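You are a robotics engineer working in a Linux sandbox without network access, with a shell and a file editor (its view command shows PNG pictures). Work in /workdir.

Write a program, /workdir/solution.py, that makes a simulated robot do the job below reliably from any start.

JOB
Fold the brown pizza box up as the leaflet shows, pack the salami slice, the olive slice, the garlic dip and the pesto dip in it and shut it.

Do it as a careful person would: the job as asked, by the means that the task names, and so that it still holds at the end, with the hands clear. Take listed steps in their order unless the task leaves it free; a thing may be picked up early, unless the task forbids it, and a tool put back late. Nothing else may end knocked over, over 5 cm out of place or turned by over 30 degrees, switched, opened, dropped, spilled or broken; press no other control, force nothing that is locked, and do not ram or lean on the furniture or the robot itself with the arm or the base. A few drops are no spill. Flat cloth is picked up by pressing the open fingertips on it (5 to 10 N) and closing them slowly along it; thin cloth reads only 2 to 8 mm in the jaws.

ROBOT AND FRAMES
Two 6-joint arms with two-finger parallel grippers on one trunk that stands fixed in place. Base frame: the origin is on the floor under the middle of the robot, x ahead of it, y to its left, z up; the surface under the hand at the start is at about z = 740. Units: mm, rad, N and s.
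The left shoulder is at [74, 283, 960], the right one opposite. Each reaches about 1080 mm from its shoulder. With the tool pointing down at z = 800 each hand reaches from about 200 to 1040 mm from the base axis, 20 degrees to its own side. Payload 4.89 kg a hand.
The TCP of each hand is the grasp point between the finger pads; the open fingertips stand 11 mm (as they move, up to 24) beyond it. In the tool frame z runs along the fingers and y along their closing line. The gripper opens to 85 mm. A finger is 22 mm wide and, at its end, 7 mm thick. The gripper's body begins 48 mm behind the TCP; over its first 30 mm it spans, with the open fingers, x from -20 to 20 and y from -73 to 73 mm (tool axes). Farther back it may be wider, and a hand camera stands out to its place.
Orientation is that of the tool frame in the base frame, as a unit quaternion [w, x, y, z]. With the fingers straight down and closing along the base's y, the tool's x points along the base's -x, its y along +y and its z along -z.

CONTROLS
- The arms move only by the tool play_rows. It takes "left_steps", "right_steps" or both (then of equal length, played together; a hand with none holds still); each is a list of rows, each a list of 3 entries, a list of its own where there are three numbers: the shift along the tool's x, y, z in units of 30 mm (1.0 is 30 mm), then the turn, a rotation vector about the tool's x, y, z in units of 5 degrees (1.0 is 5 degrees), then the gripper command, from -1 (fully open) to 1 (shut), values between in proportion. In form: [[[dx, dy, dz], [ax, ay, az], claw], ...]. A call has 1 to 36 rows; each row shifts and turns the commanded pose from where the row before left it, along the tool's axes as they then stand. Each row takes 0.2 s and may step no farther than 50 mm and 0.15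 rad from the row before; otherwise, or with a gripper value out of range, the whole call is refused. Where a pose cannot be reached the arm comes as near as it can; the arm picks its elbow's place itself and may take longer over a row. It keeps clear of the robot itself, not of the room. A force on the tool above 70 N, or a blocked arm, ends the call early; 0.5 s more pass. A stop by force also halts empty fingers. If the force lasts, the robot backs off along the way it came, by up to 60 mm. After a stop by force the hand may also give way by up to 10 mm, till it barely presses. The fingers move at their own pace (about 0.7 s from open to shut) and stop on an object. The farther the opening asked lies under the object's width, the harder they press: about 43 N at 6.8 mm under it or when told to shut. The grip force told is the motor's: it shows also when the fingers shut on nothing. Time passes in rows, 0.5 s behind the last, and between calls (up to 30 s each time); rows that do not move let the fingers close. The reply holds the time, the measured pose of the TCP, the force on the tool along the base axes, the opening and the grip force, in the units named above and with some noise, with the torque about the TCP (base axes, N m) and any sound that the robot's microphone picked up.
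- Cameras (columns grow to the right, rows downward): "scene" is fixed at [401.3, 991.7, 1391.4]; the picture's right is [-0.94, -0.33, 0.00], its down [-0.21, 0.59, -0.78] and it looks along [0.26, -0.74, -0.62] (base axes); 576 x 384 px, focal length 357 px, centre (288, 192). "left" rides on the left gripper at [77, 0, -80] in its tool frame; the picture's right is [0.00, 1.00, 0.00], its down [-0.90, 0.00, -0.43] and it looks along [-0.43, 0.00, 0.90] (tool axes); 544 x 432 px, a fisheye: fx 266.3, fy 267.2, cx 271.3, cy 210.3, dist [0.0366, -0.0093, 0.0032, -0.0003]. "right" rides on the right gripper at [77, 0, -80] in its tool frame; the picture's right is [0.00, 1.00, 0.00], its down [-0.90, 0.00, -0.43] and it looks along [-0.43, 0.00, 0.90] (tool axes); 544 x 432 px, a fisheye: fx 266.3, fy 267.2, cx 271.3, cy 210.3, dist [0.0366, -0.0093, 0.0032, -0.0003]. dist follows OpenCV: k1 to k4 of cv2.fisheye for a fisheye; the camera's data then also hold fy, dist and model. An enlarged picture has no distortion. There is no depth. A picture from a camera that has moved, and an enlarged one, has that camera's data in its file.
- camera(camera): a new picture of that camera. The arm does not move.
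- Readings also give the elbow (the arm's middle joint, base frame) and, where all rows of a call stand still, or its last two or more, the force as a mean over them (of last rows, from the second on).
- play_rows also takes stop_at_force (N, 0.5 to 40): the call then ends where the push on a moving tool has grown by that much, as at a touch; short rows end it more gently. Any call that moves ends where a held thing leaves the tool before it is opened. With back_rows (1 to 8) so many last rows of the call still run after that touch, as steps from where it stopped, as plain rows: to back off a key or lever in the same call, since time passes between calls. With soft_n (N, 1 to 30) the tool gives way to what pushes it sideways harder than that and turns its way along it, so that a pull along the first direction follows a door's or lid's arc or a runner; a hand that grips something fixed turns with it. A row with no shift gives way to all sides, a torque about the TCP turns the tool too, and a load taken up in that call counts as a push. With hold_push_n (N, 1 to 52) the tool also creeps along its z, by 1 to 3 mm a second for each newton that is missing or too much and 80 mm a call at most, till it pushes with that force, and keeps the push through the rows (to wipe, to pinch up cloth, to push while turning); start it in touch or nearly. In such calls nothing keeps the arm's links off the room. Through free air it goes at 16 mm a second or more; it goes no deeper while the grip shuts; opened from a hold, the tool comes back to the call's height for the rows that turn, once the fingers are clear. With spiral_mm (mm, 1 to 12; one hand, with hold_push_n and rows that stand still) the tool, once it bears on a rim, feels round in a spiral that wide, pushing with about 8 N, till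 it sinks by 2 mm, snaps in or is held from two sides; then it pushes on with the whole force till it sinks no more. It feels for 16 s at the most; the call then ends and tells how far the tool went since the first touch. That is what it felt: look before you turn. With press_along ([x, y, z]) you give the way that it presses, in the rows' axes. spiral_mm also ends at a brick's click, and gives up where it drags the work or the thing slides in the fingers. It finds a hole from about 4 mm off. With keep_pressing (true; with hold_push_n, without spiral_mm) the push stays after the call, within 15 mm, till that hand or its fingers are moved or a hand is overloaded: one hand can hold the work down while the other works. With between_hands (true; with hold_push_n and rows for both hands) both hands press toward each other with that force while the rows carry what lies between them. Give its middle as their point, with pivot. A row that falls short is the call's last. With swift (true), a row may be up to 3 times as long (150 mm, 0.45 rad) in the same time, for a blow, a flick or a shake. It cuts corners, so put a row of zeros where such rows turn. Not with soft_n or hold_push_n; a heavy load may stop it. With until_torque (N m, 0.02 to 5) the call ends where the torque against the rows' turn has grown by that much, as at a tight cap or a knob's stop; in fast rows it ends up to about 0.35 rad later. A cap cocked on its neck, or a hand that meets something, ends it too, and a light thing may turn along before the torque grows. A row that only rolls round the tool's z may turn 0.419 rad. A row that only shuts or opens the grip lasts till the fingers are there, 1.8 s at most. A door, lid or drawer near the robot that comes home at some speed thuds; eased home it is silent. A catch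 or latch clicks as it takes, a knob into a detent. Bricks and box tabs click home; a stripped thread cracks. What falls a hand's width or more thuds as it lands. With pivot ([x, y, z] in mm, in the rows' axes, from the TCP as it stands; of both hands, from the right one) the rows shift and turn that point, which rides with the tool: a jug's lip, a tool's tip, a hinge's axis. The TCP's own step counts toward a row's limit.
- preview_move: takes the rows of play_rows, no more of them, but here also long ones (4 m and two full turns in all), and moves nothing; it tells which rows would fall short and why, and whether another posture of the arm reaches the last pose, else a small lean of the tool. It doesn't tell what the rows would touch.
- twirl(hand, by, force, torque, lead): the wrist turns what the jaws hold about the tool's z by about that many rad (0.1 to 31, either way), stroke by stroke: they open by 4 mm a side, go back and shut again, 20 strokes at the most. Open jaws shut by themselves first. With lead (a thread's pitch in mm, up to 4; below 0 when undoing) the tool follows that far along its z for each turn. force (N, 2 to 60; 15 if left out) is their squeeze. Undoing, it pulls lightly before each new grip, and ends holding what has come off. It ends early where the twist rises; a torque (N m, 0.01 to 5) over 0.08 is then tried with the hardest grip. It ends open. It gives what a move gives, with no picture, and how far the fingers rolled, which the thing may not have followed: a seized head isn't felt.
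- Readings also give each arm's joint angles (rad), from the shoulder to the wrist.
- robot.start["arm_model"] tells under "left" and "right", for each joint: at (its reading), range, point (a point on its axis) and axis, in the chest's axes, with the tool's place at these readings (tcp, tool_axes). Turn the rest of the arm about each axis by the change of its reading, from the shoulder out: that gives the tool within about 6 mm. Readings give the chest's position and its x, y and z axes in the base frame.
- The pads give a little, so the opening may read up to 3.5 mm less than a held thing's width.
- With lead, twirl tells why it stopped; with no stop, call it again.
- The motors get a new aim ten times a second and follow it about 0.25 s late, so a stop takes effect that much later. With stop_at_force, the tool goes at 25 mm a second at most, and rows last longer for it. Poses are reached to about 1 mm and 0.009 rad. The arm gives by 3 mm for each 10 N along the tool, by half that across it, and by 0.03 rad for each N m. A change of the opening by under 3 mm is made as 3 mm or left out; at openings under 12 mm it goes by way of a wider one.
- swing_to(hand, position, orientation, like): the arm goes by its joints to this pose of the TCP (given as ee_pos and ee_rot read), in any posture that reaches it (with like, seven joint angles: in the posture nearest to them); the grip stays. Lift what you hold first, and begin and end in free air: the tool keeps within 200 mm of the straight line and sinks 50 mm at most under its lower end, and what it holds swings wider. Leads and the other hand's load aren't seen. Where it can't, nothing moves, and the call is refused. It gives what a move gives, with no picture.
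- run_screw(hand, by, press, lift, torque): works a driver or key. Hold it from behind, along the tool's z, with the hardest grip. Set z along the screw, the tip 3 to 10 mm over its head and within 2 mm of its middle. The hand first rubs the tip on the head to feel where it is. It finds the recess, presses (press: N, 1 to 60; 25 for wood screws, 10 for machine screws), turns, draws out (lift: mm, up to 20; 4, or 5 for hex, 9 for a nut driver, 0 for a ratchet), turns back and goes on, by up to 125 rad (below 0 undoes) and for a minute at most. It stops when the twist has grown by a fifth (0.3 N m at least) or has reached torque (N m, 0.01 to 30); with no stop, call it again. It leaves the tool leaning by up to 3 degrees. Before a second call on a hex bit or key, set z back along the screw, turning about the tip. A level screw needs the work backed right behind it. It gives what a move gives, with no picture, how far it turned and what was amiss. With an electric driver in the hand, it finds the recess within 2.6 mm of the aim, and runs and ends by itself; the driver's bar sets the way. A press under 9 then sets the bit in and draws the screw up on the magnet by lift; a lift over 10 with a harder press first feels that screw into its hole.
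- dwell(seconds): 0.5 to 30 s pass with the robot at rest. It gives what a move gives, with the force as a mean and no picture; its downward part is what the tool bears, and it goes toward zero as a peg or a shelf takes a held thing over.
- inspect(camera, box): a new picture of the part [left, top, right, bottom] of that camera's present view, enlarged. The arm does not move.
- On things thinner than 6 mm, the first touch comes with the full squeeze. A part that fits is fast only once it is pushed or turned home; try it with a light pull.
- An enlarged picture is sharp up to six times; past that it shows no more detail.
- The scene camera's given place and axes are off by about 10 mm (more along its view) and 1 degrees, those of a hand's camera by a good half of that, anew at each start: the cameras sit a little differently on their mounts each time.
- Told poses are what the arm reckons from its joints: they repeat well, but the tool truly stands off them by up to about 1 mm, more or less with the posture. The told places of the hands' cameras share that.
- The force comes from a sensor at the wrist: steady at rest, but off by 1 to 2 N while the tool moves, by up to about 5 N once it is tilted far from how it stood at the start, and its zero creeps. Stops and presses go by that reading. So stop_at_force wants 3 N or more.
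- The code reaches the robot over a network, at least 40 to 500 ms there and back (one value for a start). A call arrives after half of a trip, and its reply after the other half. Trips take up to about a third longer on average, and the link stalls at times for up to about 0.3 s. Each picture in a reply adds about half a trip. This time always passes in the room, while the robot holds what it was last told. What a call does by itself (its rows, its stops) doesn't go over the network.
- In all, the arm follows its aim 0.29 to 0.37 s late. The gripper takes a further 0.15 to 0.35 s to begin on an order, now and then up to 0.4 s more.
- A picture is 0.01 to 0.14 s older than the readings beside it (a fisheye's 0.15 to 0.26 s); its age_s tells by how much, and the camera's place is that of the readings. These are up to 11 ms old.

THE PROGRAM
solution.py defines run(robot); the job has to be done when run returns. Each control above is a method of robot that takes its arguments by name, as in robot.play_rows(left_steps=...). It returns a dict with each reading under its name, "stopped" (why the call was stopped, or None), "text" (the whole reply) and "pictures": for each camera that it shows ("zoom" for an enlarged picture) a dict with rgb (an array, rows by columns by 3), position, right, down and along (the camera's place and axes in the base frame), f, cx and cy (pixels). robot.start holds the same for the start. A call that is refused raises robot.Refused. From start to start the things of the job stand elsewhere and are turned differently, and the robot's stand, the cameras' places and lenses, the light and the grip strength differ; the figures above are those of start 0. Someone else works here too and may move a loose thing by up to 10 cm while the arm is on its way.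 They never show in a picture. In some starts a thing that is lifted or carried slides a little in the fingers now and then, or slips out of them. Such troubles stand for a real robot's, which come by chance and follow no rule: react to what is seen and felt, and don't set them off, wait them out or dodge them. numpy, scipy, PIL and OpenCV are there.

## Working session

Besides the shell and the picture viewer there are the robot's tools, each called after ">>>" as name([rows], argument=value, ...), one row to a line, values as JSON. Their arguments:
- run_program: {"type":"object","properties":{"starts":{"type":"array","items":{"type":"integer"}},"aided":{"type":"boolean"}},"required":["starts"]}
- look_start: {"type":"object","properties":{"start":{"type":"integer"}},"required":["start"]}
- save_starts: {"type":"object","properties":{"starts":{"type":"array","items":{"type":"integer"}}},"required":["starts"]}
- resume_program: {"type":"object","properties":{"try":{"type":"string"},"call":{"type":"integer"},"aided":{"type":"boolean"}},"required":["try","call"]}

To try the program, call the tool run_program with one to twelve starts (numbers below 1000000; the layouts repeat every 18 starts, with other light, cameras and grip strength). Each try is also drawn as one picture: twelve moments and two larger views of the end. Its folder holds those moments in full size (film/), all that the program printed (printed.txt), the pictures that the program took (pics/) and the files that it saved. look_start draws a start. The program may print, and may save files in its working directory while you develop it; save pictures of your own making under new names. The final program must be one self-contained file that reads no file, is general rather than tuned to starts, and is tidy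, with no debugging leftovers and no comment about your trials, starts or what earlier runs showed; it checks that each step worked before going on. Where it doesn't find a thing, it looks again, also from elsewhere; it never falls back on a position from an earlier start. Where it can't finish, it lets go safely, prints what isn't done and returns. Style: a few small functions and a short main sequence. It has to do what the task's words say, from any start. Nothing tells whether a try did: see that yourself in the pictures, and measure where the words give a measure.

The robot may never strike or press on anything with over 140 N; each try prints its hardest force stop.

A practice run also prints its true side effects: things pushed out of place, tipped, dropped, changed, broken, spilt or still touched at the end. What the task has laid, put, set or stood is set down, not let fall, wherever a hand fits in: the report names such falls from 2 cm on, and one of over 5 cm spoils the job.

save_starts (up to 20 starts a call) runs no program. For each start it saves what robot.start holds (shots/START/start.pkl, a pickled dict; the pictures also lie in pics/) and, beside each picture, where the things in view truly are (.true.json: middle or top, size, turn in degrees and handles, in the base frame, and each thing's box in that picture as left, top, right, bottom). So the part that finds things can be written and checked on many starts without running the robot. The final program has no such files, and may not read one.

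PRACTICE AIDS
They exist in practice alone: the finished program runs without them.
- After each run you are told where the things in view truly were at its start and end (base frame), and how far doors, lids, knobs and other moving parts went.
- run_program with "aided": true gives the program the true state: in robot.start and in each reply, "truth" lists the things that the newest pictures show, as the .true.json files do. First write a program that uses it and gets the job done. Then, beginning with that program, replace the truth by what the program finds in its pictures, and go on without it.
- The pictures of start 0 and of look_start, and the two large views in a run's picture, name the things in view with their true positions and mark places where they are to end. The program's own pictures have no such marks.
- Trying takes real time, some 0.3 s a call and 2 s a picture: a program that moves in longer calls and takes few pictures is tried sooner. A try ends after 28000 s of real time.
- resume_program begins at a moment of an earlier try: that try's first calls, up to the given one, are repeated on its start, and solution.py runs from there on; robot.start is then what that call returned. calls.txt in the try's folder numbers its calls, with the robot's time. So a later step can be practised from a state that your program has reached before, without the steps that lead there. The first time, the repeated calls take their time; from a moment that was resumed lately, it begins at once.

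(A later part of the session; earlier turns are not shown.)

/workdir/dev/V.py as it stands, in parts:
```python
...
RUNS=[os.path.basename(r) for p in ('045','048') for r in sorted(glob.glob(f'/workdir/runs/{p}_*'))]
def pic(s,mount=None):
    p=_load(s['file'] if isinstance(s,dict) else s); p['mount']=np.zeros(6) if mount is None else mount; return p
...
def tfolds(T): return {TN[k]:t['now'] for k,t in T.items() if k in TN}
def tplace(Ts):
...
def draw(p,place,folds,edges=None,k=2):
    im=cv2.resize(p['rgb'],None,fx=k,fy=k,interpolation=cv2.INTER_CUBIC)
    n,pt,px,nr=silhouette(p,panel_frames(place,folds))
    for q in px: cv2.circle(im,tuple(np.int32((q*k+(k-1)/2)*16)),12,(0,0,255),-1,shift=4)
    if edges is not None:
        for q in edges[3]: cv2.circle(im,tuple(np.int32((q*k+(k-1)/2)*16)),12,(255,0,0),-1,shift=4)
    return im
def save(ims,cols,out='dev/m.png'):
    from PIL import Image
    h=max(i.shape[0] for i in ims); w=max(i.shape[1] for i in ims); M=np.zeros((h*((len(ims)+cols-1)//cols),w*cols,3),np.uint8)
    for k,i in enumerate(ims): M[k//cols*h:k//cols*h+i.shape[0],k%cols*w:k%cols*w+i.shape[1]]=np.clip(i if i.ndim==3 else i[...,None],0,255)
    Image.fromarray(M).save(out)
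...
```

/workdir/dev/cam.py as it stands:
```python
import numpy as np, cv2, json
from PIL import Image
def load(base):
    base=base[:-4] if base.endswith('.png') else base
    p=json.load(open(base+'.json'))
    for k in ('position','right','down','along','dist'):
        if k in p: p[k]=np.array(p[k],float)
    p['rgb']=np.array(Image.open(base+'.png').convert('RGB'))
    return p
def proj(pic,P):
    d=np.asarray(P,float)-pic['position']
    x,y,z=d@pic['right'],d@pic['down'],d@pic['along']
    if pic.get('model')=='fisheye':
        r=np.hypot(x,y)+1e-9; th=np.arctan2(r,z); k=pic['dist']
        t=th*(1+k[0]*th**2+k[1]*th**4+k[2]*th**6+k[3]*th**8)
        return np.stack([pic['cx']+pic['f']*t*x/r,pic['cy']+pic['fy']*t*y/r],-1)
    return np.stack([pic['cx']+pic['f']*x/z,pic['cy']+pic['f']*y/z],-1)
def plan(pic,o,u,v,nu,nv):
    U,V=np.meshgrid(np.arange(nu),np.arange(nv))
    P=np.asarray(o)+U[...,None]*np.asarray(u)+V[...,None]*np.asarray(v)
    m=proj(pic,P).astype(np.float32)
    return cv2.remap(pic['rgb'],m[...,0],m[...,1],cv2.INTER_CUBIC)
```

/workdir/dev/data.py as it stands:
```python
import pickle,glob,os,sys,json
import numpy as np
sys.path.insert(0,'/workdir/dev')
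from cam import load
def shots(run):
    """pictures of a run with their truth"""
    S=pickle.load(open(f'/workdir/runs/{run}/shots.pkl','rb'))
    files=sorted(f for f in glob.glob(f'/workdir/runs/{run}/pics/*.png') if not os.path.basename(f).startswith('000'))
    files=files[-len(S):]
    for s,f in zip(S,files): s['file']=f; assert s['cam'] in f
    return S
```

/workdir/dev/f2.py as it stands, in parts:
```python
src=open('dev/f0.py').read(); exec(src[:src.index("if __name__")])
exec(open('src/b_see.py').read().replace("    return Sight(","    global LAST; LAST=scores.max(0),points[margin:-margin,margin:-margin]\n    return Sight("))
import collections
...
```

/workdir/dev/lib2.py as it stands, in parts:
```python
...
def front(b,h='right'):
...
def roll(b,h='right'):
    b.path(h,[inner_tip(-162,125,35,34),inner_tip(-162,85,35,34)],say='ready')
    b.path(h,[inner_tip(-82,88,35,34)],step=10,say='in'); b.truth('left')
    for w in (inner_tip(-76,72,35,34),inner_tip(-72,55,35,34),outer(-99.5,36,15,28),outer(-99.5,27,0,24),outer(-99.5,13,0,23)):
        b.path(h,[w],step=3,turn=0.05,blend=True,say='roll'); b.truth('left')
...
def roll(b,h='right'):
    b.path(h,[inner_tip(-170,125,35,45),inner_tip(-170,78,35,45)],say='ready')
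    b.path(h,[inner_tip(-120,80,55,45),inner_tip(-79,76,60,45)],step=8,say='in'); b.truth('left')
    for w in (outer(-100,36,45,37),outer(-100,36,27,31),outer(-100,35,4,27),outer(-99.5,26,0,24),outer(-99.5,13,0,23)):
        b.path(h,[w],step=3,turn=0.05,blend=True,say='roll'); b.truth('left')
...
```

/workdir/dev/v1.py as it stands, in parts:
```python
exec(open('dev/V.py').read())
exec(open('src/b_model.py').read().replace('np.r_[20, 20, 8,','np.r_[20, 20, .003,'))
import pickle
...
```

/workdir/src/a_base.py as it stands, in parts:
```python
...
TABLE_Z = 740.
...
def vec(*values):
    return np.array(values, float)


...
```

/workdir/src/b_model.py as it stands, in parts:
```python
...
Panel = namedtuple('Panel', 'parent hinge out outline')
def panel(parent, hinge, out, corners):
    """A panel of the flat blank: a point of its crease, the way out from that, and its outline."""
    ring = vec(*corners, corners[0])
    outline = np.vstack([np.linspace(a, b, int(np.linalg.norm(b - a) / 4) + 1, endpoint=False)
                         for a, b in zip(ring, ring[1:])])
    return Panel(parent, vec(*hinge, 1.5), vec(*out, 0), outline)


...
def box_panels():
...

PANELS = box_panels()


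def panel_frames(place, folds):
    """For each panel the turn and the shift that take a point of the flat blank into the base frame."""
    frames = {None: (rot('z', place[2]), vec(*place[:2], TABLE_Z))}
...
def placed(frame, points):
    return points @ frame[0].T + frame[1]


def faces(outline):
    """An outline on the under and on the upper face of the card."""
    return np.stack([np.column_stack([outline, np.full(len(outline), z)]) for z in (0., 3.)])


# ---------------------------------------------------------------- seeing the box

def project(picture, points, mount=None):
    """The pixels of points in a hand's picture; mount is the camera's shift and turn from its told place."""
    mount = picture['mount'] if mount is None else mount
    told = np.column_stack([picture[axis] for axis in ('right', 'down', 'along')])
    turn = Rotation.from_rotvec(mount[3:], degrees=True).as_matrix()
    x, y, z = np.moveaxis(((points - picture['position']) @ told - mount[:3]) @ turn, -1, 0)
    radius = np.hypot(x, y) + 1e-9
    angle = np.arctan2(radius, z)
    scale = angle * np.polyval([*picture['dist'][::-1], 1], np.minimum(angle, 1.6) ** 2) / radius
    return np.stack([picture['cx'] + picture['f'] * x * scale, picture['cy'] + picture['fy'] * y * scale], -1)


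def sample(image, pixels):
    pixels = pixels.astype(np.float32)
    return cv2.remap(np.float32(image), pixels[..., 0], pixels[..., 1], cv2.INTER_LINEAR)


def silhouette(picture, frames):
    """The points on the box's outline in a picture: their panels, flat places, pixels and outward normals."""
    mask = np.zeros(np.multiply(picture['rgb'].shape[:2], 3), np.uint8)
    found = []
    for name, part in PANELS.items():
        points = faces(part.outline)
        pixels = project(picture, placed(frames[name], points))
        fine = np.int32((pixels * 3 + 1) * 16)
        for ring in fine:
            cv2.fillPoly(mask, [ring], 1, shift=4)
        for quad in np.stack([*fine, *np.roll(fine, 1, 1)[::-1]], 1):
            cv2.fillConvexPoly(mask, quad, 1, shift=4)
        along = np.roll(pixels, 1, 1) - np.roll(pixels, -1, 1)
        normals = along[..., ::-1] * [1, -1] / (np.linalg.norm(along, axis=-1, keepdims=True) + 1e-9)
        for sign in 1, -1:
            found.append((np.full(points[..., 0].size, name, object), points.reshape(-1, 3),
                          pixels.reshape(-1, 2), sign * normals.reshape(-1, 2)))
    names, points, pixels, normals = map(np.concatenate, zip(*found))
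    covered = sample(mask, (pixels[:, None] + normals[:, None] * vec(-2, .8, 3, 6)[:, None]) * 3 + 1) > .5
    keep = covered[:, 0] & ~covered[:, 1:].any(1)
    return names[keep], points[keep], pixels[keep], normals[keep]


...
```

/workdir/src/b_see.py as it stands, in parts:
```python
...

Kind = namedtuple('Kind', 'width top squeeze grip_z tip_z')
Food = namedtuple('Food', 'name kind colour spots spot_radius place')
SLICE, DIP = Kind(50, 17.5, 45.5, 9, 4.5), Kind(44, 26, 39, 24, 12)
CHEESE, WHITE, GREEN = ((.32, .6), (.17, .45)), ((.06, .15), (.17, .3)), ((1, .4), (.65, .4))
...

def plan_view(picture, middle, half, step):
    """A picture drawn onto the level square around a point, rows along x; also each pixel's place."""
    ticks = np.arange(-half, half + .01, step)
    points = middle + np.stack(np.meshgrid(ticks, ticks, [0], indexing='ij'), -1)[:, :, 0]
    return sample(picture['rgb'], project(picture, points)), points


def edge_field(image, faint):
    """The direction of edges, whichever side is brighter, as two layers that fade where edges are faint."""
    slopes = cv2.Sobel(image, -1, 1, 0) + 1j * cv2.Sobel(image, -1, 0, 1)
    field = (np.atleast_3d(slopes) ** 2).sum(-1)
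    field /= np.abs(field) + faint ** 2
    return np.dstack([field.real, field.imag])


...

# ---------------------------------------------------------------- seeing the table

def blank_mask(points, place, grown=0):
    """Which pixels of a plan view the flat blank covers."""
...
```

View /workdir/dev/m.png

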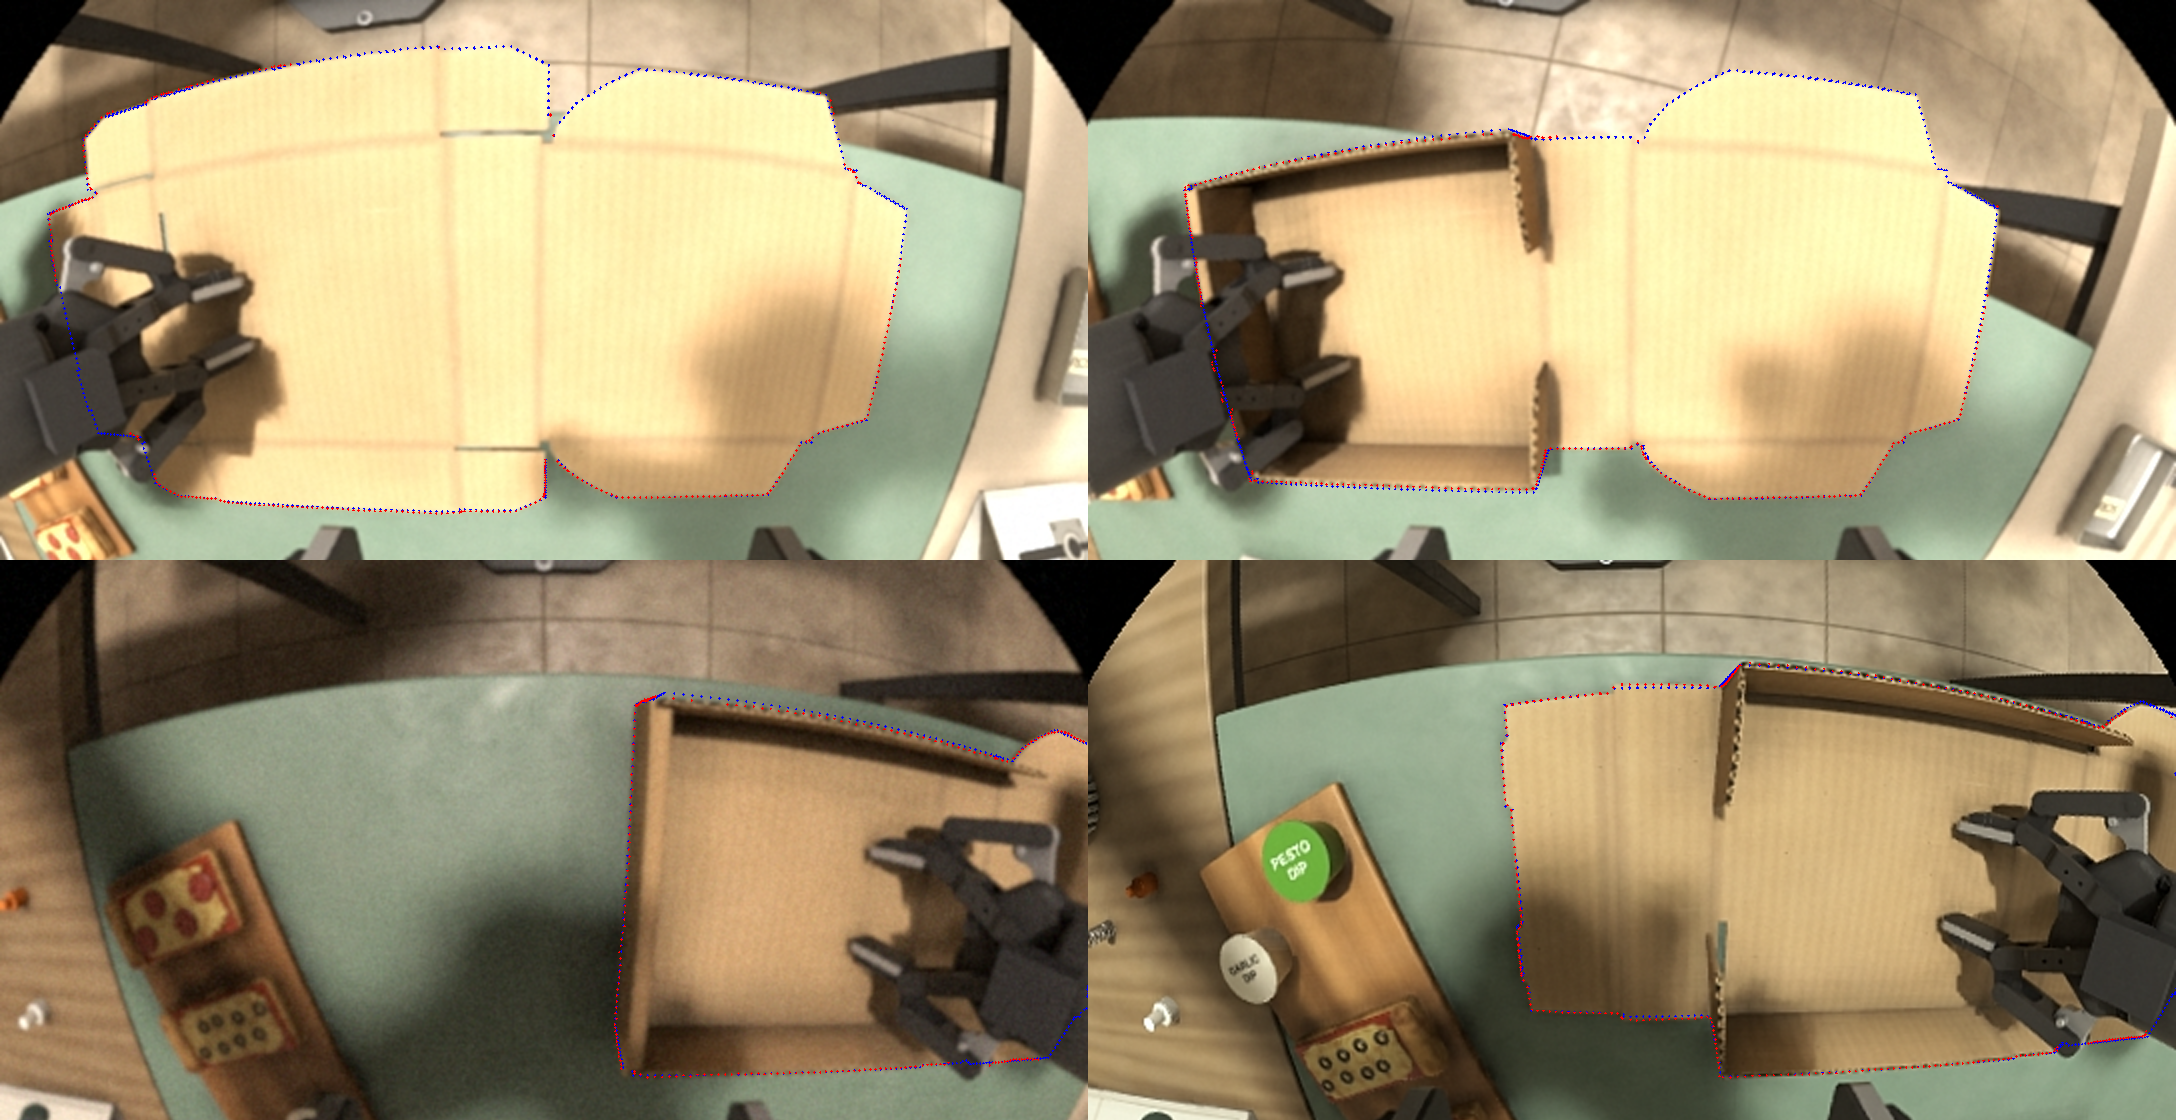

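```bash
cd /workdir; mkdir -p old; cp src/*.py old/; python - <<'E'
s=open('src/b_model.py').read()
s=s[:s.index("def silhouette(")]+'''def plan_view(picture, middle, half, step, image=None):
    """A picture drawn onto the level square around a point, rows along x; also each pixel's place."""
    ticks = np.arange(-half, half + .01, step)
    points = middle + np.stack(np.meshgrid(ticks, ticks, [0], indexing='ij'), -1)[:, :, 0]
    return sample(picture['rgb'] if image is None else image, project(picture, points)), points


def box_mask(picture, place, folds, zoom=1):
    """The part of a picture that the box should cover."""
    mask, frames = np.zeros(np.multiply(picture['rgb'].shape[:2], zoom), np.uint8), panel_frames(place, folds)
    for name, part in PANELS.items():
        rings = np.int32(((project(picture, placed(frames[name], part.outline)) + .5) * zoom - .5) * 16)
        for polygon in (*rings, *np.stack([*rings, *np.roll(rings, 1, 1)[::-1]], 1)):
            cv2.fillPoly(mask, [polygon], 1, shift=4)
    return mask


def silhouette(picture, place, folds):
    """The points on the box's outline in a picture: their panels, flat places, pixels and outward normals."""
    frames, found = panel_frames(place, folds), []
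    for name, part in PANELS.items():
        pixels = project(picture, placed(frames[name], part.outline))
        along = np.roll(pixels, 1, 1) - np.roll(pixels, -1, 1)
        normals = along[..., ::-1] * [1, -1] / (np.linalg.norm(along, axis=-1, keepdims=True) + 1e-9)
        found += [(np.full(pixels.shape[:2], name), part.outline, pixels, sign * normals) for sign in (1, -1)]
    names, points, pixels, normals = (np.concatenate(column, 1) for column in zip(*found))
    covered = [sample(box_mask(picture, place, folds, 3), (pixels + normals * out) * 3 + 1) > .5
               for out in (-2, .8, 3, 6)]
    keep = covered[0] & ~np.any(covered[1:], 0)
    return names[keep], points[keep], pixels[keep], normals[keep]


def card_edges(picture, pixels, normals, reach):
    """How far along each normal the warm colour of the card ends, and whether it does so clearly."""
    steps = np.arange(-reach - 3, reach + 3.1, .5)
    rgb = sample(cv2.GaussianBlur(np.float32(picture['rgb']), (0, 0), .7),
                 pixels[:, None] + normals[:, None] * steps[:, None])
    warmth = rgb[..., 0] - rgb[..., 2]
    fall = warmth[:, :-4] - warmth[:, 4:]
    each, peak = np.arange(len(rgb)), fall[:, 4:-4].argmax(1) + 4
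    a, b, c = (fall[each, peak + k] for k in (-1, 0, 1))
    offset = steps[peak + 2] + .25 * (a - c) / np.minimum(a - 2 * b + c, -1e-6)
    inner, outer = rgb[each, peak - 3].sum(1), rgb[each, peak + 7].sum(1)
    sharp = (b >= np.maximum(a, c)) & (b > 5 + .01 * inner)
    return offset, sharp & (warmth[each, peak - 3] > .07 * inner) & (outer > .2 * inner)


def outline_pairs(picture, place, folds, reach):
    """Pairs points of the box's outline with edges in the picture; also tells how many it tried."""
    names, points, pixels, normals = silhouette(picture, place, folds)
    if len(names) == 0:
        return (names, points, pixels, normals), 0
    offset, clear = card_edges(picture, pixels, normals, reach)
    return (names[clear], points[clear], (pixels + normals * offset[:, None])[clear], normals[clear]), len(names)


def fit_box(pictures, place, folds, calibrate=False):
    """Fits the box's place, its folds that are not locked and maybe the camera's mount to its outline."""
    loose = [name for name in folds if folds[name] != TRAY.get(name)]
    first = np.r_[place, [folds[name] for name in loose], pictures[0]['mount'] if calibrate else []]
    spread = np.r_[20, 20, 8, [4] * len(loose), [5, 5, 5, .5, .5, .5] if calibrate else []]

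    def unpack(values):
        mounted = [{**picture, 'mount': values[-6:]} for picture in pictures] if calibrate else pictures
        return mounted, values[:3], {**folds, **dict(zip(loose, values[3:]))}

    def misses(values, pairs):
        mounted, *state = unpack(values)
        frames, result = panel_frames(*state), [(values - first) / spread]
        for picture, (names, points, edges, normals) in zip(mounted, pairs):
            world = np.zeros_like(points)
            for name in np.unique(names):
                world[names == name] = placed(frames[name], points[names == name])
            result.append(((project(picture, world) - edges) * normals).sum(1))
        return np.concatenate(result)

    values = first
    for reach in 14, 7, 4, 2, 2:
        mounted, *state = unpack(values)
        pairs, tried = zip(*(outline_pairs(picture, *state, reach) for picture in mounted))
        result = least_squares(misses, values, args=[pairs], loss='cauchy', f_scale=reach / 5,
                               x_scale=spread, max_nfev=8)
        values = result.x
    mounted, *state = unpack(values)
    hits = (np.abs(result.fun[len(values):]) < 1.5).sum()
    return Fit(2 * hits - sum(tried), hits > max(120, .5 * sum(tried)), *state, mounted[0]['mount'])


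def seek_box(picture, place, folds):
    """The place at which the box, as it would look at a given place, best covers what has the colour of card."""
    middle = vec(*place[:2], TABLE_Z)
    rgb, points = plan_view(picture, middle, 850, 5)
    card = np.float32(np.clip(rgb @ vec(2, -1, -1) / (rgb.sum(-1) + 20) - .12, -.13, .13) * (rgb.max(-1) > 35))
    shape, best = plan_view(picture, middle, 450, 5, box_mask(picture, place, folds))[0], (-np.inf,)
    for turn in range(-48, 49, 3):
        inside = cv2.warpAffine(shape, cv2.getRotationMatrix2D((90, 90), turn, 1), shape.shape)
        rim = cv2.dilate(inside, np.ones((11, 11))) - inside
        scores = cv2.matchTemplate(card, inside / (inside.sum() + 1) - rim / (rim.sum() + 1), cv2.TM_CCORR)
        i, j = np.unravel_index(scores.argmax(), scores.shape)
        best = max(best, (scores[i, j], *points[i + 90, j + 90, :2], place[2] + turn))
    return vec(*best[1:])


def locate(picture, place, folds, wanted):
    """The best fit among the box with the wanted folds, with lesser ones, and shoved to another place."""
    def folded(share):
        return {**folds, **{name: angle - (1 - share) * (angle - folds.get(name, 0)) for name, angle in wanted.items()}}

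    best = fit_box([picture], place, folded(1))
    others = [fit_box([picture], place, folded(share)) for share in (.6, .3, 0) if wanted]
    others.append(fit_box([picture], seek_box(picture, place, folded(1)), folded(1)))
    rival = max(others, key=lambda fit: fit.score)
    return rival if rival.score > best.score + 20 else best


def free_table(picture, place):
    """The x of the green table's near edge, and the y up to which things stand beyond the flat blank's front."""
    rgb, points = plan_view(picture, vec(*place[:2], TABLE_Z), 460, 2)
    blank = plan_view(picture, vec(*place[:2], TABLE_Z), 460, 2, box_mask(picture, place, {}))[0] > .5
    red, green, _ = np.moveaxis(cv2.GaussianBlur(rgb, (0, 0), 1.2) + 8, -1, 0)
    bare = (red / green < .83 * np.median((red / green)[blank])) & (green > 30)
    x, y = points[:, 0, 0], points[0, :, 1]
    edge = x[np.argmax(cv2.medianBlur(np.uint8(bare), 5).sum(1) > 40)]
    taken = ~bare & (cv2.dilate(np.uint8(blank), np.ones((9, 9))) == 0)
    taken = cv2.morphologyEx(np.uint8(taken[(x > edge + 12) & (x < edge + 230)]), cv2.MORPH_OPEN, np.ones((5, 5)))
    return edge, y[taken.any(0) & (y < place[1] - 170)].max(initial=y[0])
'''
s=s.replace('''def project(picture, points, mount=None):
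    """The pixels of points in a hand's picture; mount is the camera's shift and turn from its told place."""
    mount = picture['mount'] if mount is None else mount
    told = np.column_stack([picture[axis] for axis in ('right', 'down', 'along')])
    turn = Rotation.from_rotvec(mount[3:], degrees=True).as_matrix()
    x, y, z = np.moveaxis(((points - picture['position']) @ told - mount[:3]) @ turn, -1, 0)
''','''Fit = namedtuple('Fit', 'score good place folds mount')


def project(picture, points):
    """The pixels of points in a hand's picture, whose mount is the camera's shift and turn from its told place."""
    told = np.column_stack([picture[axis] for axis in ('right', 'down', 'along')])
    turn = Rotation.from_rotvec(picture['mount'][3:], degrees=True).as_matrix()
    x, y, z = np.moveaxis(((points - picture['position']) @ told - picture['mount'][:3]) @ turn, -1, 0)
''')
s=s.replace('''    """A panel of the flat blank: a point of its crease, the way out from that, and its outline."""''','''    """A panel of the flat blank: a point of its crease, the way out from that, and its outline on both faces."""''')
s=s.replace('''    return Panel(parent, vec(*hinge, 1.5), vec(*out, 0), outline)''','''    return Panel(parent, vec(*hinge, 1.5), vec(*out, 0), np.stack([np.insert(outline, 2, z, 1) for z in (0, 3)]))''')
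a=s.index("def faces("); b=s.index("# ---------------------------------------------------------------- seeing the box")
s=s[:a]+s[b:]
s=s.replace('''PANELS = box_panels()
''','''PANELS = box_panels()
TRAY = {'near side': 90, 'far side': 90, 'near front ear': 90, 'far front ear': 90,
        'front wall': 89.5, 'wall top': 88, 'inner wall': 91.5}             # locked once the tabs are in
SHUT = {'back wall': 87.5, 'lid': 92.3, 'flap': 87}
''')
s=s.replace("""    covered = [sample(box_mask(picture, place, folds, 3), (pixels + normals * out) * 3 + 1) > .5
               for out in (-2, .8, 3, 6)]
""","""    mask = box_mask(picture, place, folds, 3)
    covered = [sample(mask, (pixels + normals * out) * 3 + 1) > .5 for out in (-2, .8, 3, 6)]
""")
open('src/b_model.py','w').write(s)
s=open('src/b_see.py').read()
s=s[:s.index("\n\n# ---------------------------------------------------------------- seeing the table")]
a=s.index("def plan_view("); b=s.index("def edge_field(")
s=s[:a]+s[b:]
s=s.replace("'width top squeeze grip_z tip_z')","'width top squeeze grip_z tip_z sure')").replace("Kind(50, 17.5, 45.5, 9, 4.5), Kind(44, 26, 39, 24, 12)","Kind(50, 17.5, 45.5, 9, 4.5, .42), Kind(44, 26, 39, 24, 12, .52)")
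open('src/b_see.py','w').write(s)
E
sed -i "s/n,pt,px,nr=silhouette(p,panel_frames(place,folds))/n,pt,px,nr=silhouette(p,place,folds)/" dev/V.py
cat > dev/v10.py <<'E'
exec(open('dev/V.py').read())
import pickle,collections
M=pickle.load(open('dev/mounts.pkl','rb'))
rng=np.random.default_rng(0)
STEP={'side-1':{'near side':82},'side1':{'far side':82},'ear-1':{'near front ear':85},'ear1':{'far front ear':85},'seated':TRAY,
 'bear-1':{'near back ear':85},'bear1':{'far back ear':85},'raised':{'back wall':37.5,'lid':1},'wing-1':{'near wing':93},'wing1':{'far wing':93},'flap':{'flap':66},'shut':SHUT}
_f=fit_box; SC=[]
def fit_box(*a,**k):
    r=_f(*a,**k); SC.append(r.score); return r
D=collections.defaultdict(list)
for r in RUNS[int(sys.argv[1])::2]:
    if (r,'left') not in M: continue
    folds={}; last=''; place=None
    for i,s in enumerate(shots(r)):
        tag=s['tag']
        if tag.startswith('cal'): last='cal'
        if not last or tag.startswith('cal') or tag not in ('','full',*STEP): continue
        name=tag or last+'+'; last=name; want=STEP.get(tag,{}); tp=tplace(s['truth']); known=tp is not None
        if not known: tp=place
        SC.clear(); t=time.time()
        fit=locate(pic(s,M[r,s['cam']][1]),tp+rng.normal(0,1,3)*[3,3,.7],folds,want)
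        dev=max([fit.folds[k]-a for k,a in want.items()],key=abs,default=0)
        if not fit.good or abs(dev)>9 or np.abs(fit.place-tp).max()>2.6 or fit.score!=SC[0]: print(r,i,name,fit.good,'dev %.0f'%dev,fit.place-tp,np.array(SC),{k:v for k,v in tfolds(s['truth']).items() if k in want})
        else: D[name].append([*(fit.place-tp),dev,SC[0],SC[0]-max(SC[1:-1],default=0),time.time()-t])
        if not fit.good: break
        folds,place=fit.folds,fit.place
for k,v in D.items(): v=np.array(v); print(k,len(v),'mean',v[:,:4].mean(0),'sd',v[:,:4].std(0),'min',v[:,4:6].min(0),'%.1fs'%v[:,6].mean())
E
(OMP_NUM_THREADS=1 python dev/v10.py 0 > dev/o0.txt 2>&1 &  OMP_NUM_THREADS=1 python dev/v10.py 1 > dev/o1.txt 2>&1; wait); cut -c1-200 dev/o0.txt dev/o1.txt
```

```text
045_start0 17 seated+ True dev 0 [-1.03  2.9  -0.02] [110 115] {}
045_start0 18 seated++ True dev 0 [ 6.65 -1.78  1.68] [ 166 -112] {}
045_start0 19 seated+++ True dev 0 [-3.14 -0.13 -0.64] [123 137] {}
045_start0 20 bear-1 True dev -0 [5.93 2.15 1.44] [102  87  86  58 100] {'near back ear': 85.0}
045_start0 21 bear1 True dev 142 [-0.53  1.62  0.36] [ 34  63 103  26  34] {'far back ear': 83.9}
045_start0 22 raised True dev -3 [2.45 0.24 0.42] [151 152 167 156 210] {'back wall': 36.7}
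045_start0 58 shut False dev -2 [ -6.77 -26.25  -0.06] [ -61 -110 -241 -104 -355] {'flap': 65.8, 'lid': 1.6}
045_start10 16 seated True dev 0 [ 1.46 11.15  0.18] [114  -8 -13 -55 114] {'near side': 89.2, 'far side': 89.2, 'inner wall': 89.8, 'wall top': 89.4, 'front wall': 89.4, 'near front ear': 89.6, 'far 
045_start10 21 bear1 True dev 72 [0.45 1.12 0.1 ] [273 302 239 212 272] {'far back ear': 85.9}
045_start10 23 wing-1 True dev -98 [-0.14  2.14  0.23] [242 261 351 359 236] {}
045_start10 55 full True dev 0 [ 0.16 -5.08  0.45] [472 472] {}
045_start10 58 shut True dev 41 [-0.38  0.09  0.15] [ 480  -50 -166 -195  479] {'flap': 91.4, 'lid': 85.4}
045_start3 55 full True dev 0 [-0.   -4.8   0.31] [309 308] {}
048_start11 17 seated True dev 0 [-0.06  9.27 -0.08] [103 -30 -24 -69 104] {'near side': 89.2, 'far side': 89.2, 'inner wall': 90.6, 'wall top': 88.6, 'front wall': 89.4, 'near front ear': 89.6, 'far 
048_start11 53 full True dev 0 [ 0.77 -4.3   0.42] [308 304] {}
048_start16 16 seated True dev 0 [0.43 8.71 0.28] [108  -2 -27 -58 110] {'near side': 89.2, 'far side': 89.2, 'inner wall': 90.6, 'wall top': 88.6, 'front wall': 89.4, 'near front ear': 89.6, 'far fro
048_start16 52 full True dev 0 [-0.86 -4.88  0.72] [394 393] {}
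048_start2 52 full True dev 0 [-0.5  -4.46  0.48] [257 256] {}
048_start35 17 seated True dev 0 [0.04 8.9  0.21] [ 99 -20 -40 -70  99] {'far side': 89.2, 'near side': 89.2, 'inner wall': 90.4, 'wall top': 88.8, 'front wall': 89.4, 'far front ear': 89.6, 'near fro
048_start35 54 full True dev 0 [-0.16 -4.66  0.51] [393 391] {}
048_start5 25 flap True dev -1 [ 1.29 -2.77 -0.1 ] [179 129  86  62 181] {}
048_start7 25 flap True dev -1 [ 0.29 -2.89  0.13] [223 155 113 130 225] {}
cal+ 10 mean [0.34 0.38 0.09 0.  ] sd [0.58 0.69 0.14 0.  ] min [423. 423.] 1.1s
side-1 10 mean [0.12 0.49 0.06 1.78] sd [0.74 0.77 0.14 0.3 ] min [362.  -2.] 2.3s
side1 10 mean [-0.13  0.49  0.01  0.35] sd [0.6  0.81 0.16 0.8 ] min [335.  -4.] 2.6s
side1+ 10 mean [ 0.15 -0.38  0.04  0.  ] sd [0.91 0.71 0.11 0.  ] min [227. 227.] 1.2s
ear-1 10 mean [ 0.52 -0.46  0.02  0.49] sd [0.66 0.71 0.1  0.13] min [230.  -7.] 2.9s
ear1 10 mean [-0.09 -0.77  0.08  0.02] sd [0.88 0.7  0.09 0.18] min [229. -11.] 3.1s
seated 6 mean [-0.33 -0.43 -0.06  0.  ] sd [0.52 0.62 0.12 0.  ] min [170. 172.] 3.2s
wing-1 9 mean [-0.16  1.04  0.02  1.5 ] sd [0.56 0.85 0.16 2.17] min [171.  61.] 3.3s
wing1 10 mean [0.17 1.26 0.06 2.65] sd [0.77 0.79 0.18 1.6 ] min [146.   0.] 3.7s
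flap 8 mean [0.41 0.41 0.1  1.85] sd [0.68 1.08 0.17 0.91] min [96.  0.] 4.5s
full 3 mean [-0.68 -0.17 -0.3   0.  ] sd [1.37 1.63 0.99 0.  ] min [85. 85.] 1.6s
seated+ 9 mean [ 0.05  0.44 -0.03  0.  ] sd [0.47 0.72 0.13 0.  ] min [450. 450.] 0.9s
seated++ 9 mean [-0.31  0.36  0.02  0.  ] sd [0.72 0.76 0.12 0.  ] min [405. 405.] 0.9s
seated+++ 9 mean [ 0.21  0.23 -0.02  0.  ] sd [0.36 0.69 0.1  0.  ] min [299. 299.] 0.8s
bear-1 9 mean [0.58 0.62 0.13 0.04] sd [0.61 0.7  0.1  0.06] min [255. -12.] 2.4s
raised 10 mean [ 0.22  0.72  0.03 -2.2 ] sd [0.66 0.88 0.14 1.19] min [286.  -9.] 3.3s
bear1 8 mean [0.02 0.35 0.03 0.19] sd [0.49 0.6  0.13 0.04] min [222. -14.] 2.6s
shut 7 mean [ 0.6  -0.06 -0.    0.09] sd [1.1  0.75 0.19 0.29] min [209. 236.] 3.3s
045_start1 21 bear1 True dev -254 [-1.25  0.03 -0.03] [234 279 190 175 234] {'far back ear': 85.7}
045_start1 55 full True dev 0 [ 0.9  -4.23  0.68] [313 312] {}
045_start14 21 raised True dev -2 [-0.68  1.43  0.13] [255 290 251 299 255] {'back wall': 36.9, 'lid': 0.8}
045_start14 54 full True dev 0 [ 1.01 -5.08  0.47] [345 345] {}
045_start17 17 seated True dev 0 [ 1.32  8.35 -0.12] [120   7 -12 -58 120] {'near side': 89.2, 'far side': 89.2, 'inner wall': 90.3, 'wall top': 88.9, 'front wall': 89.4, 'near front ear': 89.6, 'far 
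045_start8 17 seated True dev 0 [1.04 9.19 0.23] [127   3 -13 -48 129] {'near side': 89.2, 'far side': 89.2, 'inner wall': 90.5, 'wall top': 88.7, 'front wall': 89.4, 'near front ear': 89.6, 'far fron
045_start8 23 raised True dev -2 [0.97 1.17 0.34] [269 304 307 308 269] {'back wall': 36.6}
045_start8 24 wing-1 True dev 3 [-0.8   0.2  -0.06] [129  92  72  32 215] {}
045_start8 56 full True dev 0 [ 0.81 -4.09  0.61] [399 401] {}
048_start13 17 seated True dev 0 [-0.93  8.62 -0.04] [121 -36 -20 -63 124] {'near side': 89.2, 'far side': 89.2, 'inner wall': 90.2, 'wall top': 89.0, 'front wall': 89.4, 'near front ear': 89.6, 'far 
048_start13 53 full True dev 0 [ 2.28 -6.03  0.29] [408 405] {}
048_start18 16 seated True dev -74 [-0.2   0.05 -0.33] [-100  156  185  112  -49] {'near side': 83.5, 'far side': 83.0, 'inner wall': 35.9, 'wall top': 56.3, 'near front ear': 87.4, 'far front ear': 8
048_start18 19 seated+++ True dev 0 [2.85 0.5  0.29] [304 299] {}
048_start18 24 wing-1 True dev -96 [ 0.01  0.86 -0.04] [249 290 330 327 239] {}
048_start18 53 full False dev 0 [-204.28  204.9   -20.72] [-446  -75] {}
048_start28 15 ear1 True dev -0 [-1.95 -2.68  0.19] [235 211 206 185 227] {'far front ear': 83.5}
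048_start28 16 seated True dev 0 [1.29 7.23 0.02] [120 -12 -24 -75 117] {'near side': 89.2, 'far side': 89.2, 'inner wall': 90.5, 'wall top': 88.7, 'front wall': 89.4, 'near front ear': 89.6, 'far fro
048_start28 21 bear1 True dev 76 [1.19 1.32 0.37] [-18  19 -41 -73 -15] {'far back ear': 85.8}
048_start28 53 full True dev 0 [ 0.07 -3.7   0.44] [440 443] {}
048_start28 54 shut True dev 1 [2.87 1.35 0.06] [ 208 -206 -129 -177  208] {'flap': 87.5, 'lid': 92.1, 'back wall': 87.4}
048_start4 52 full True dev 0 [ 0.54 -4.28  0.49] [367 363] {}
048_start4 53 shut True dev 0 [-0.84  2.96  0.  ] [  43 -227  -35 -134   41] {'flap': 66.2, 'lid': 45.0}
048_start9 16 ear1 True dev 0 [-0.63 -2.74 -0.11] [268 270 221 200 268] {'far front ear': 82.7}
048_start9 55 full True dev 0 [ 0.23 -5.08  0.3 ] [296 294] {}
cal+ 9 mean [ 0.14 -0.01  0.11  0.  ] sd [0.56 0.48 0.12 0.  ] min [202. 202.] 1.0s
side-1 9 mean [-0.07  0.31  0.04  2.18] sd [0.6  0.35 0.13 0.41] min [354. 177.] 2.3s
side1 9 mean [-0.02  0.45  0.02  0.32] sd [0.82 0.33 0.15 0.41] min [317. -10.] 2.7s
side1+ 9 mean [ 0.73 -0.07 -0.07  0.  ] sd [0.6  0.73 0.08 0.  ] min [230. 230.] 1.2s
ear-1 9 mean [ 0.72 -0.59 -0.07  0.47] sd [1.   0.69 0.1  0.14] min [223.  -7.] 2.8s
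ear1 7 mean [ 0.04 -0.56 -0.02 -0.05] sd [0.88 0.7  0.1  0.19] min [224. -10.] 3.1s
seated 4 mean [ 0.03  0.29 -0.2   0.  ] sd [0.59 0.77 0.07 0.  ] min [172. 178.] 2.8s
seated+ 9 mean [0.   0.54 0.07 0.  ] sd [0.64 0.76 0.12 0.  ] min [291. 291.] 1.1s
seated++ 9 mean [-0.2   0.25  0.12  0.  ] sd [1.11 0.52 0.18 0.  ] min [289. 289.] 1.1s
seated+++ 8 mean [-0.04  0.13  0.07  0.  ] sd [0.47 0.37 0.15 0.  ] min [302. 302.] 1.0s
bear-1 9 mean [0.7  0.56 0.21 0.04] sd [0.74 0.47 0.1  0.08] min [243. -20.] 2.9s
raised 9 mean [ 0.33  0.74  0.08 -1.92] sd [1.11 0.66 0.2  1.25] min [210.  -5.] 3.9s
wing-1 7 mean [-0.74  0.7  -0.06  1.33] sd [0.64 1.22 0.11 1.73] min [116.  16.] 3.9s
wing1 9 mean [-0.12  0.91  0.03  2.36] sd [1.12 0.37 0.14 1.5 ] min [211. -15.] 4.4s
flap 9 mean [ 0.2  -0.47  0.1   1.07] sd [0.76 0.59 0.11 1.03] min [115.  -7.] 4.2s
shut 6 mean [-0.02  0.28 -0.01  0.33] sd [1.33 0.66 0.15 0.52] min [220. 241.] 3.8s
bear1 7 mean [-0.35  0.13  0.04  0.19] sd [1.25 0.59 0.11 0.02] min [216.  -8.] 3.2s
full 1 mean [ 0.16 -2.39  0.46  0.  ] sd [0. 0. 0. 0.] min [309. 309.] 1.8s
```

```bash
cd /workdir; python - <<'E'
s=open('src/b_model.py').read()
a=s.index("def card_edges("); b=s.index("def outline_pairs(")
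s=s[:a]+'''def card_edges(picture, pixels, normals, reach):
    """How far along each normal the warm colour of the card ends, and whether it does so clearly."""
    steps = np.arange(-reach - 3, reach + 3.1, .5)
    rgb = 8 + sample(cv2.GaussianBlur(np.float32(picture['rgb']), (0, 0), .7),
                     pixels[:, None] + normals[:, None] * steps[:, None])
    warmth, tint, light = rgb[..., 0] - rgb[..., 2], rgb[..., 0] / rgb[..., 2], rgb.sum(-1)
    fall = warmth[:, 3:-7] - warmth[:, 7:-3]
    card_ends = ((tint[:, :-10] > np.maximum(1.2, 1.06 * tint[:, 10:])) & (light[:, 10:] > .2 * light[:, :-10])
                 & (fall > 5 + .01 * light[:, :-10]))
    peaks = (card_ends[:, 1:-1] & (fall[:, 1:-1] >= np.maximum(fall[:, :-2], fall[:, 2:]))) * fall[:, 1:-1]
    peak = peaks.argmax(1)
    a, b, c = (fall[np.arange(len(fall)), peak + k] for k in range(3))
    return steps[peak + 6] + .25 * (a - c) / np.minimum(a - 2 * b + c, -1e-6), peaks.any(1)


'''+s[b:]
s=s.replace("""    loose = [name for name in folds if folds[name] != TRAY.get(name)]""","""    loose = [name for name in folds if folds[name] != TRAY.get(name) and 'ear' not in name.split()]""")
s=s.replace("""    def misses(values, pairs):""","""    def misses(values, pairs, scale):""")
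s=s.replace("""            result.append(((project(picture, world) - edges) * normals).sum(1))
""","""            miss = ((project(picture, world) - edges) * normals).sum(1)
            result.append(miss / (1 + (miss / scale) ** 2) ** .45)
""")
s=s.replace("""        result = least_squares(misses, values, args=[pairs], loss='cauchy', f_scale=reach / 5,
                               x_scale=spread, max_nfev=8)
        values = result.x
    mounted, *state = unpack(values)
    hits = (np.abs(result.fun[len(values):]) < 1.5).sum()
""","""        values = least_squares(misses, values, args=(pairs, reach / 4), x_scale=spread, max_nfev=8).x
    mounted, *state = unpack(values)
    hits = (np.abs(misses(values, pairs, np.inf)[len(values):]) < 1.5).sum()
""")
open('src/b_model.py','w').write(s)
E
sed -i "s/if not fit.good or abs(dev)>9 or np.abs(fit.place-tp).max()>2.6 or/if not fit.good or abs(dev)>9 or known and np.abs(fit.place-tp).max()>2.8 or/; s/    if (r,'left') not in M: continue/    if (r,'left') not in M or r=='045_start0': continue/" dev/v10.py
cat > dev/par.sh <<'E'
(OMP_NUM_THREADS=1 python $1 0 > dev/o0.txt 2>&1 &  OMP_NUM_THREADS=1 python $1 1 > dev/o1.txt 2>&1; wait); cut -c1-${2:-170} dev/o0.txt dev/o1.txt
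E
bash dev/par.sh dev/v10.py 130
```

```text
045_start10 23 wing-1 True dev -97 [0.   2.3  0.29] [134 134 102 177 142] {}
048_start7 25 flap True dev -0 [ 0.26 -2.8   0.14] [200 102  96  71 200] {}
cal+ 9 mean [0.35 0.33 0.1  0.  ] sd [0.55 0.74 0.13 0.  ] min [270. 270.] 0.8s
side-1 9 mean [-0.06  0.41  0.03  1.74] sd [0.44 0.73 0.09 0.32] min [344. 157.] 1.7s
side1 9 mean [-0.19  0.56 -0.01  0.5 ] sd [0.51 0.87 0.13 0.73] min [278.  -5.] 1.7s
side1+ 9 mean [-0.05 -0.32  0.07  0.  ] sd [0.83 0.71 0.1  0.  ] min [219. 219.] 0.8s
ear-1 9 mean [ 0.43 -0.43  0.04  0.  ] sd [0.61 0.75 0.09 0.  ] min [220.  -6.] 2.0s
ear1 9 mean [-0.19 -0.71  0.1   0.  ] sd [0.87 0.71 0.09 0.  ] min [220.  24.] 1.9s
seated 9 mean [-0.12  0.06 -0.03  0.  ] sd [0.69 0.81 0.14 0.  ] min [146. 170.] 1.9s
seated+ 9 mean [ 0.04  0.45 -0.03  0.  ] sd [0.46 0.73 0.13 0.  ] min [439. 439.] 0.7s
seated++ 9 mean [-0.33  0.32  0.01  0.  ] sd [0.72 0.79 0.12 0.  ] min [358. 358.] 0.7s
seated+++ 9 mean [ 0.18  0.18 -0.03  0.  ] sd [0.36 0.72 0.11 0.  ] min [275. 275.] 0.7s
bear-1 9 mean [0.49 0.53 0.1  0.  ] sd [0.65 0.73 0.11 0.  ] min [225.  -7.] 1.5s
bear1 9 mean [0.12 0.36 0.05 0.  ] sd [0.54 0.64 0.13 0.  ] min [180.  11.] 1.4s
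raised 10 mean [ 0.04  0.7   0.01 -2.14] sd [0.67 0.84 0.16 1.05] min [142.  -7.] 1.9s
wing1 9 mean [-0.08  1.32  0.05  2.09] sd [0.49 0.84 0.14 1.4 ] min [149.  98.] 2.4s
flap 8 mean [ 0.32 -0.48 -0.    1.15] sd [0.65 1.2  0.13 0.68] min [129.  -4.] 2.6s
full 8 mean [-0.14 -3.83  0.43  0.  ] sd [0.59 1.4  0.14 0.  ] min [282. 282.] 1.3s
shut 8 mean [-0.12 -0.25  0.05 -0.8 ] sd [0.81 0.86 0.21 2.19] min [209. 302.] 2.4s
wing-1 8 mean [-0.47  0.87 -0.04  1.45] sd [0.53 0.78 0.16 1.99] min [162.  60.] 2.0s
045_start8 23 raised True dev -1 [1.96 0.95 0.58] [116 124 190 141 116] {'back wall': 36.6}
048_start18 16 seated True dev -45 [-0.08 -0.23 -0.31] [-133  314  133  -51  -47] {'near side': 83.5, 'far side': 83.0, 'inner wal
048_start18 24 wing-1 True dev -95 [0.4  1.09 0.06] [129 134 138 172 119] {}
048_start18 53 full False dev 0 [-228.39  185.85   -3.86] [-519 -160] {}
048_start28 21 bear1 False dev 0 [1.34 1.35 0.37] [ -57  -76  -96 -122  -57] {'far back ear': 85.8}
cal+ 9 mean [ 0.28 -0.04  0.14  0.  ] sd [0.61 0.48 0.13 0.  ] min [20. 20.] 0.7s
side-1 9 mean [-0.05  0.33  0.05  2.15] sd [0.59 0.35 0.13 0.39] min [337.  -3.] 1.6s
side1 9 mean [0.07 0.49 0.04 0.42] sd [0.8  0.36 0.15 0.41] min [189.  -8.] 1.8s
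side1+ 9 mean [ 0.69 -0.11 -0.06  0.  ] sd [0.58 0.73 0.08 0.  ] min [229. 229.] 0.9s
ear-1 9 mean [ 0.74 -0.59 -0.06  0.  ] sd [0.97 0.69 0.1  0.  ] min [205.  -4.] 1.9s
ear1 9 mean [-0.14 -1.03 -0.03  0.  ] sd [0.87 1.08 0.1  0.  ] min [200.  25.] 1.9s
seated 8 mean [ 0.29  0.14 -0.13  0.  ] sd [0.8  0.9  0.12 0.  ] min [134. 155.] 2.0s
seated+ 9 mean [-0.04  0.54  0.05  0.  ] sd [0.61 0.79 0.14 0.  ] min [334. 334.] 0.7s
seated++ 9 mean [-0.38  0.19  0.09  0.  ] sd [0.78 0.62 0.19 0.  ] min [181. 181.] 0.7s
seated+++ 9 mean [0.14 0.11 0.08 0.  ] sd [0.71 0.35 0.15 0.  ] min [220. 220.] 0.7s
bear-1 9 mean [0.42 0.45 0.15 0.  ] sd [0.52 0.48 0.11 0.  ] min [158.  -8.] 1.6s
bear1 8 mean [-0.56 -0.05  0.    0.  ] sd [1.21 0.63 0.13 0.  ] min [188.  -9.] 1.8s
raised 8 mean [-0.36  0.79 -0.   -1.65] sd [1.   0.64 0.14 0.81] min [ 98. -14.] 2.2s
wing-1 7 mean [-0.97  0.37 -0.12  1.55] sd [0.66 1.01 0.13 1.79] min [104.   8.] 2.4s
wing1 8 mean [-0.24  1.07  0.05  2.05] sd [0.96 0.32 0.13 1.58] min [137.  36.] 2.6s
flap 8 mean [ 0.01 -0.68  0.09  0.66] sd [0.62 0.8  0.1  0.72] min [105. -11.] 2.7s
full 7 mean [ 0.67 -4.33  0.43  0.  ] sd [0.72 1.09 0.11 0.  ] min [277. 277.] 1.1s
shut 7 mean [-0.79  0.41 -0.02  0.24] sd [0.69 1.13 0.13 0.48] min [29. 36.] 2.3s
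```

```bash
cd /workdir; python - <<'E'
s=open('src/b_model.py').read()
s=s.replace('''    card_ends = ((tint[:, :-10] > np.maximum(1.2, 1.06 * tint[:, 10:])) & (light[:, 10:] > .2 * light[:, :-10])
                 & (fall > 5 + .01 * light[:, :-10]))
''','''    card_ends = (tint[:, :-10] > 1.15) & (fall > 4 + .007 * light[:, :-10])
    if reach > 3:                                       # a wide search must not take shade or a gripper for the edge
        card_ends &= (tint[:, :-10] > 1.05 * tint[:, 10:]) & (light[:, 10:] > .2 * light[:, :-10])
''')
open('src/b_model.py','w').write(s)
E
sed -i "s/^for k,v in D.items(): v=np.array(v); print.*/pickle.dump(dict(D),open(f'dev\/D{sys.argv[1]}.pkl','wb'))/" dev/v10.py
cat > dev/sum.py <<'E'
import pickle,numpy as np
np.set_printoptions(precision=2,suppress=True,linewidth=170)
A,B=[pickle.load(open(f'dev/D{k}.pkl','rb')) for k in (0,1)]
for k in A: v=np.array(A[k]+B.get(k,[])); print(k,len(v),'mean',v[:,:4].mean(0),'sd',v[:,:4].std(0),'min',v[:,4:6].min(0))
E
bash dev/par.sh dev/v10.py 130; python dev/sum.py
cat > dev/v9.py <<'E'
exec(open('dev/V.py').read())
import pickle
M=pickle.load(open('dev/mounts.pkl','rb'))
ims=[]
for r,i in (('045_start8',23),('048_start7',25),('048_start4',53),('048_start28',54)):
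    S=shots(r); s=S[i]; F={}
    for q in S[:i+1]: F.update(tfolds(q['truth']))
    if i==25: F.update({'near wing':93,'far wing':93,'flap':66})
    if i>50: F.update({'near wing':90,'far wing':90,**SHUT})
    F.update(TRAY); F={k:v for k,v in F.items() if abs(v)>.7}
    p=pic(s,M[r,'left'][1]); fit=fit_box([p],s['place'],F)
    ims.append(draw(p,fit.place,fit.folds,(0,*outline_pairs(p,fit.place,fit.folds,2)[0]))[:560,:1088]); print(fit.score)
save(ims,2)
E
python dev/v9.py
```

```text
045_start10 23 wing-1 True dev -97 [-0.03  2.35  0.25] [242 231 249 362 243] {}
048_start5 25 flap True dev -0 [ 1.16 -2.81 -0.12] [222 149 141 113 224] {}
045_start8 23 raised True dev -1 [1.66 1.34 0.5 ] [278 321 334 306 278] {'back wall': 36.6}
048_start18 16 seated True dev -45 [-0.08 -0.22 -0.33] [-75 384 220  16  21] {'near side': 83.5, 'far side': 83.0, 'inner wall': 3
048_start18 24 wing-1 True dev -96 [0.53 0.98 0.08] [238 228 306 353 240] {}
048_start18 53 full False dev 0 [-216.08  239.79  -13.01] [-491 -209] {}
048_start28 22 raised True dev -3 [ 1.19 -0.4   0.09] [252 245 290 156 247] {'back wall': 36.7}
048_start28 54 shut True dev 1 [2.93 1.34 0.08] [ 230  -33  -99 -158  230] {'flap': 87.5, 'lid': 92.1, 'back wall': 87.4}
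048_start4 21 bear1 True dev -85 [-0.05  0.61  0.31] [262 240 225 289 262] {'far back ear': 85.1}
cal+ 18 mean [0.17 0.18 0.09 0.  ] sd [0.54 0.65 0.13 0.  ] min [293. 293.]
side-1 18 mean [-0.06  0.38  0.04  1.94] sd [0.52 0.58 0.11 0.42] min [365.  -1.]
side1 18 mean [-0.11  0.53  0.    0.39] sd [0.7  0.66 0.14 0.64] min [339.  -6.]
side1+ 18 mean [ 0.35 -0.2  -0.    0.  ] sd [0.81 0.73 0.11 0.  ] min [273. 273.]
ear-1 18 mean [ 0.62 -0.51 -0.02  0.  ] sd [0.83 0.72 0.11 0.  ] min [254.  -7.]
ear1 18 mean [-0.15 -0.86  0.03  0.  ] sd [0.88 0.93 0.11 0.  ] min [257.  23.]
seated 17 mean [ 0.07  0.1  -0.08  0.  ] sd [0.77 0.85 0.13 0.  ] min [165. 157.]
seated+ 18 mean [-0.    0.5   0.01  0.  ] sd [0.55 0.76 0.14 0.  ] min [441. 441.]
seated++ 18 mean [-0.36  0.29  0.05  0.  ] sd [0.75 0.7  0.16 0.  ] min [240. 240.]
seated+++ 18 mean [0.12 0.21 0.02 0.  ] sd [0.49 0.56 0.13 0.  ] min [260. 260.]
bear-1 18 mean [0.44 0.56 0.13 0.  ] sd [0.59 0.63 0.11 0.  ] min [240. -14.]
bear1 17 mean [-0.08  0.31  0.05  0.  ] sd [0.98 0.72 0.16 0.  ] min [31. -3.]
raised 19 mean [ 0.06  0.75  0.03 -1.9 ] sd [0.86 0.76 0.16 1.15] min [227. -13.]
wing1 18 mean [-0.01  1.29  0.06  2.14] sd [0.95 0.65 0.16 1.52] min [200.   1.]
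flap 17 mean [ 0.18 -0.57  0.06  0.99] sd [0.63 1.04 0.1  0.82] min [162.  -1.]
full 16 mean [ 0.27 -4.05  0.44  0.  ] sd [0.76 1.32 0.13 0.  ] min [310. 310.]
shut 15 mean [-0.32  0.08  0.01 -0.31] sd [0.97 1.06 0.18 1.72] min [19. 34.]
wing-1 16 mean [-0.75  0.78 -0.09  1.42] sd [0.62 0.94 0.14 1.91] min [201.  10.]
304
249
42
200
```

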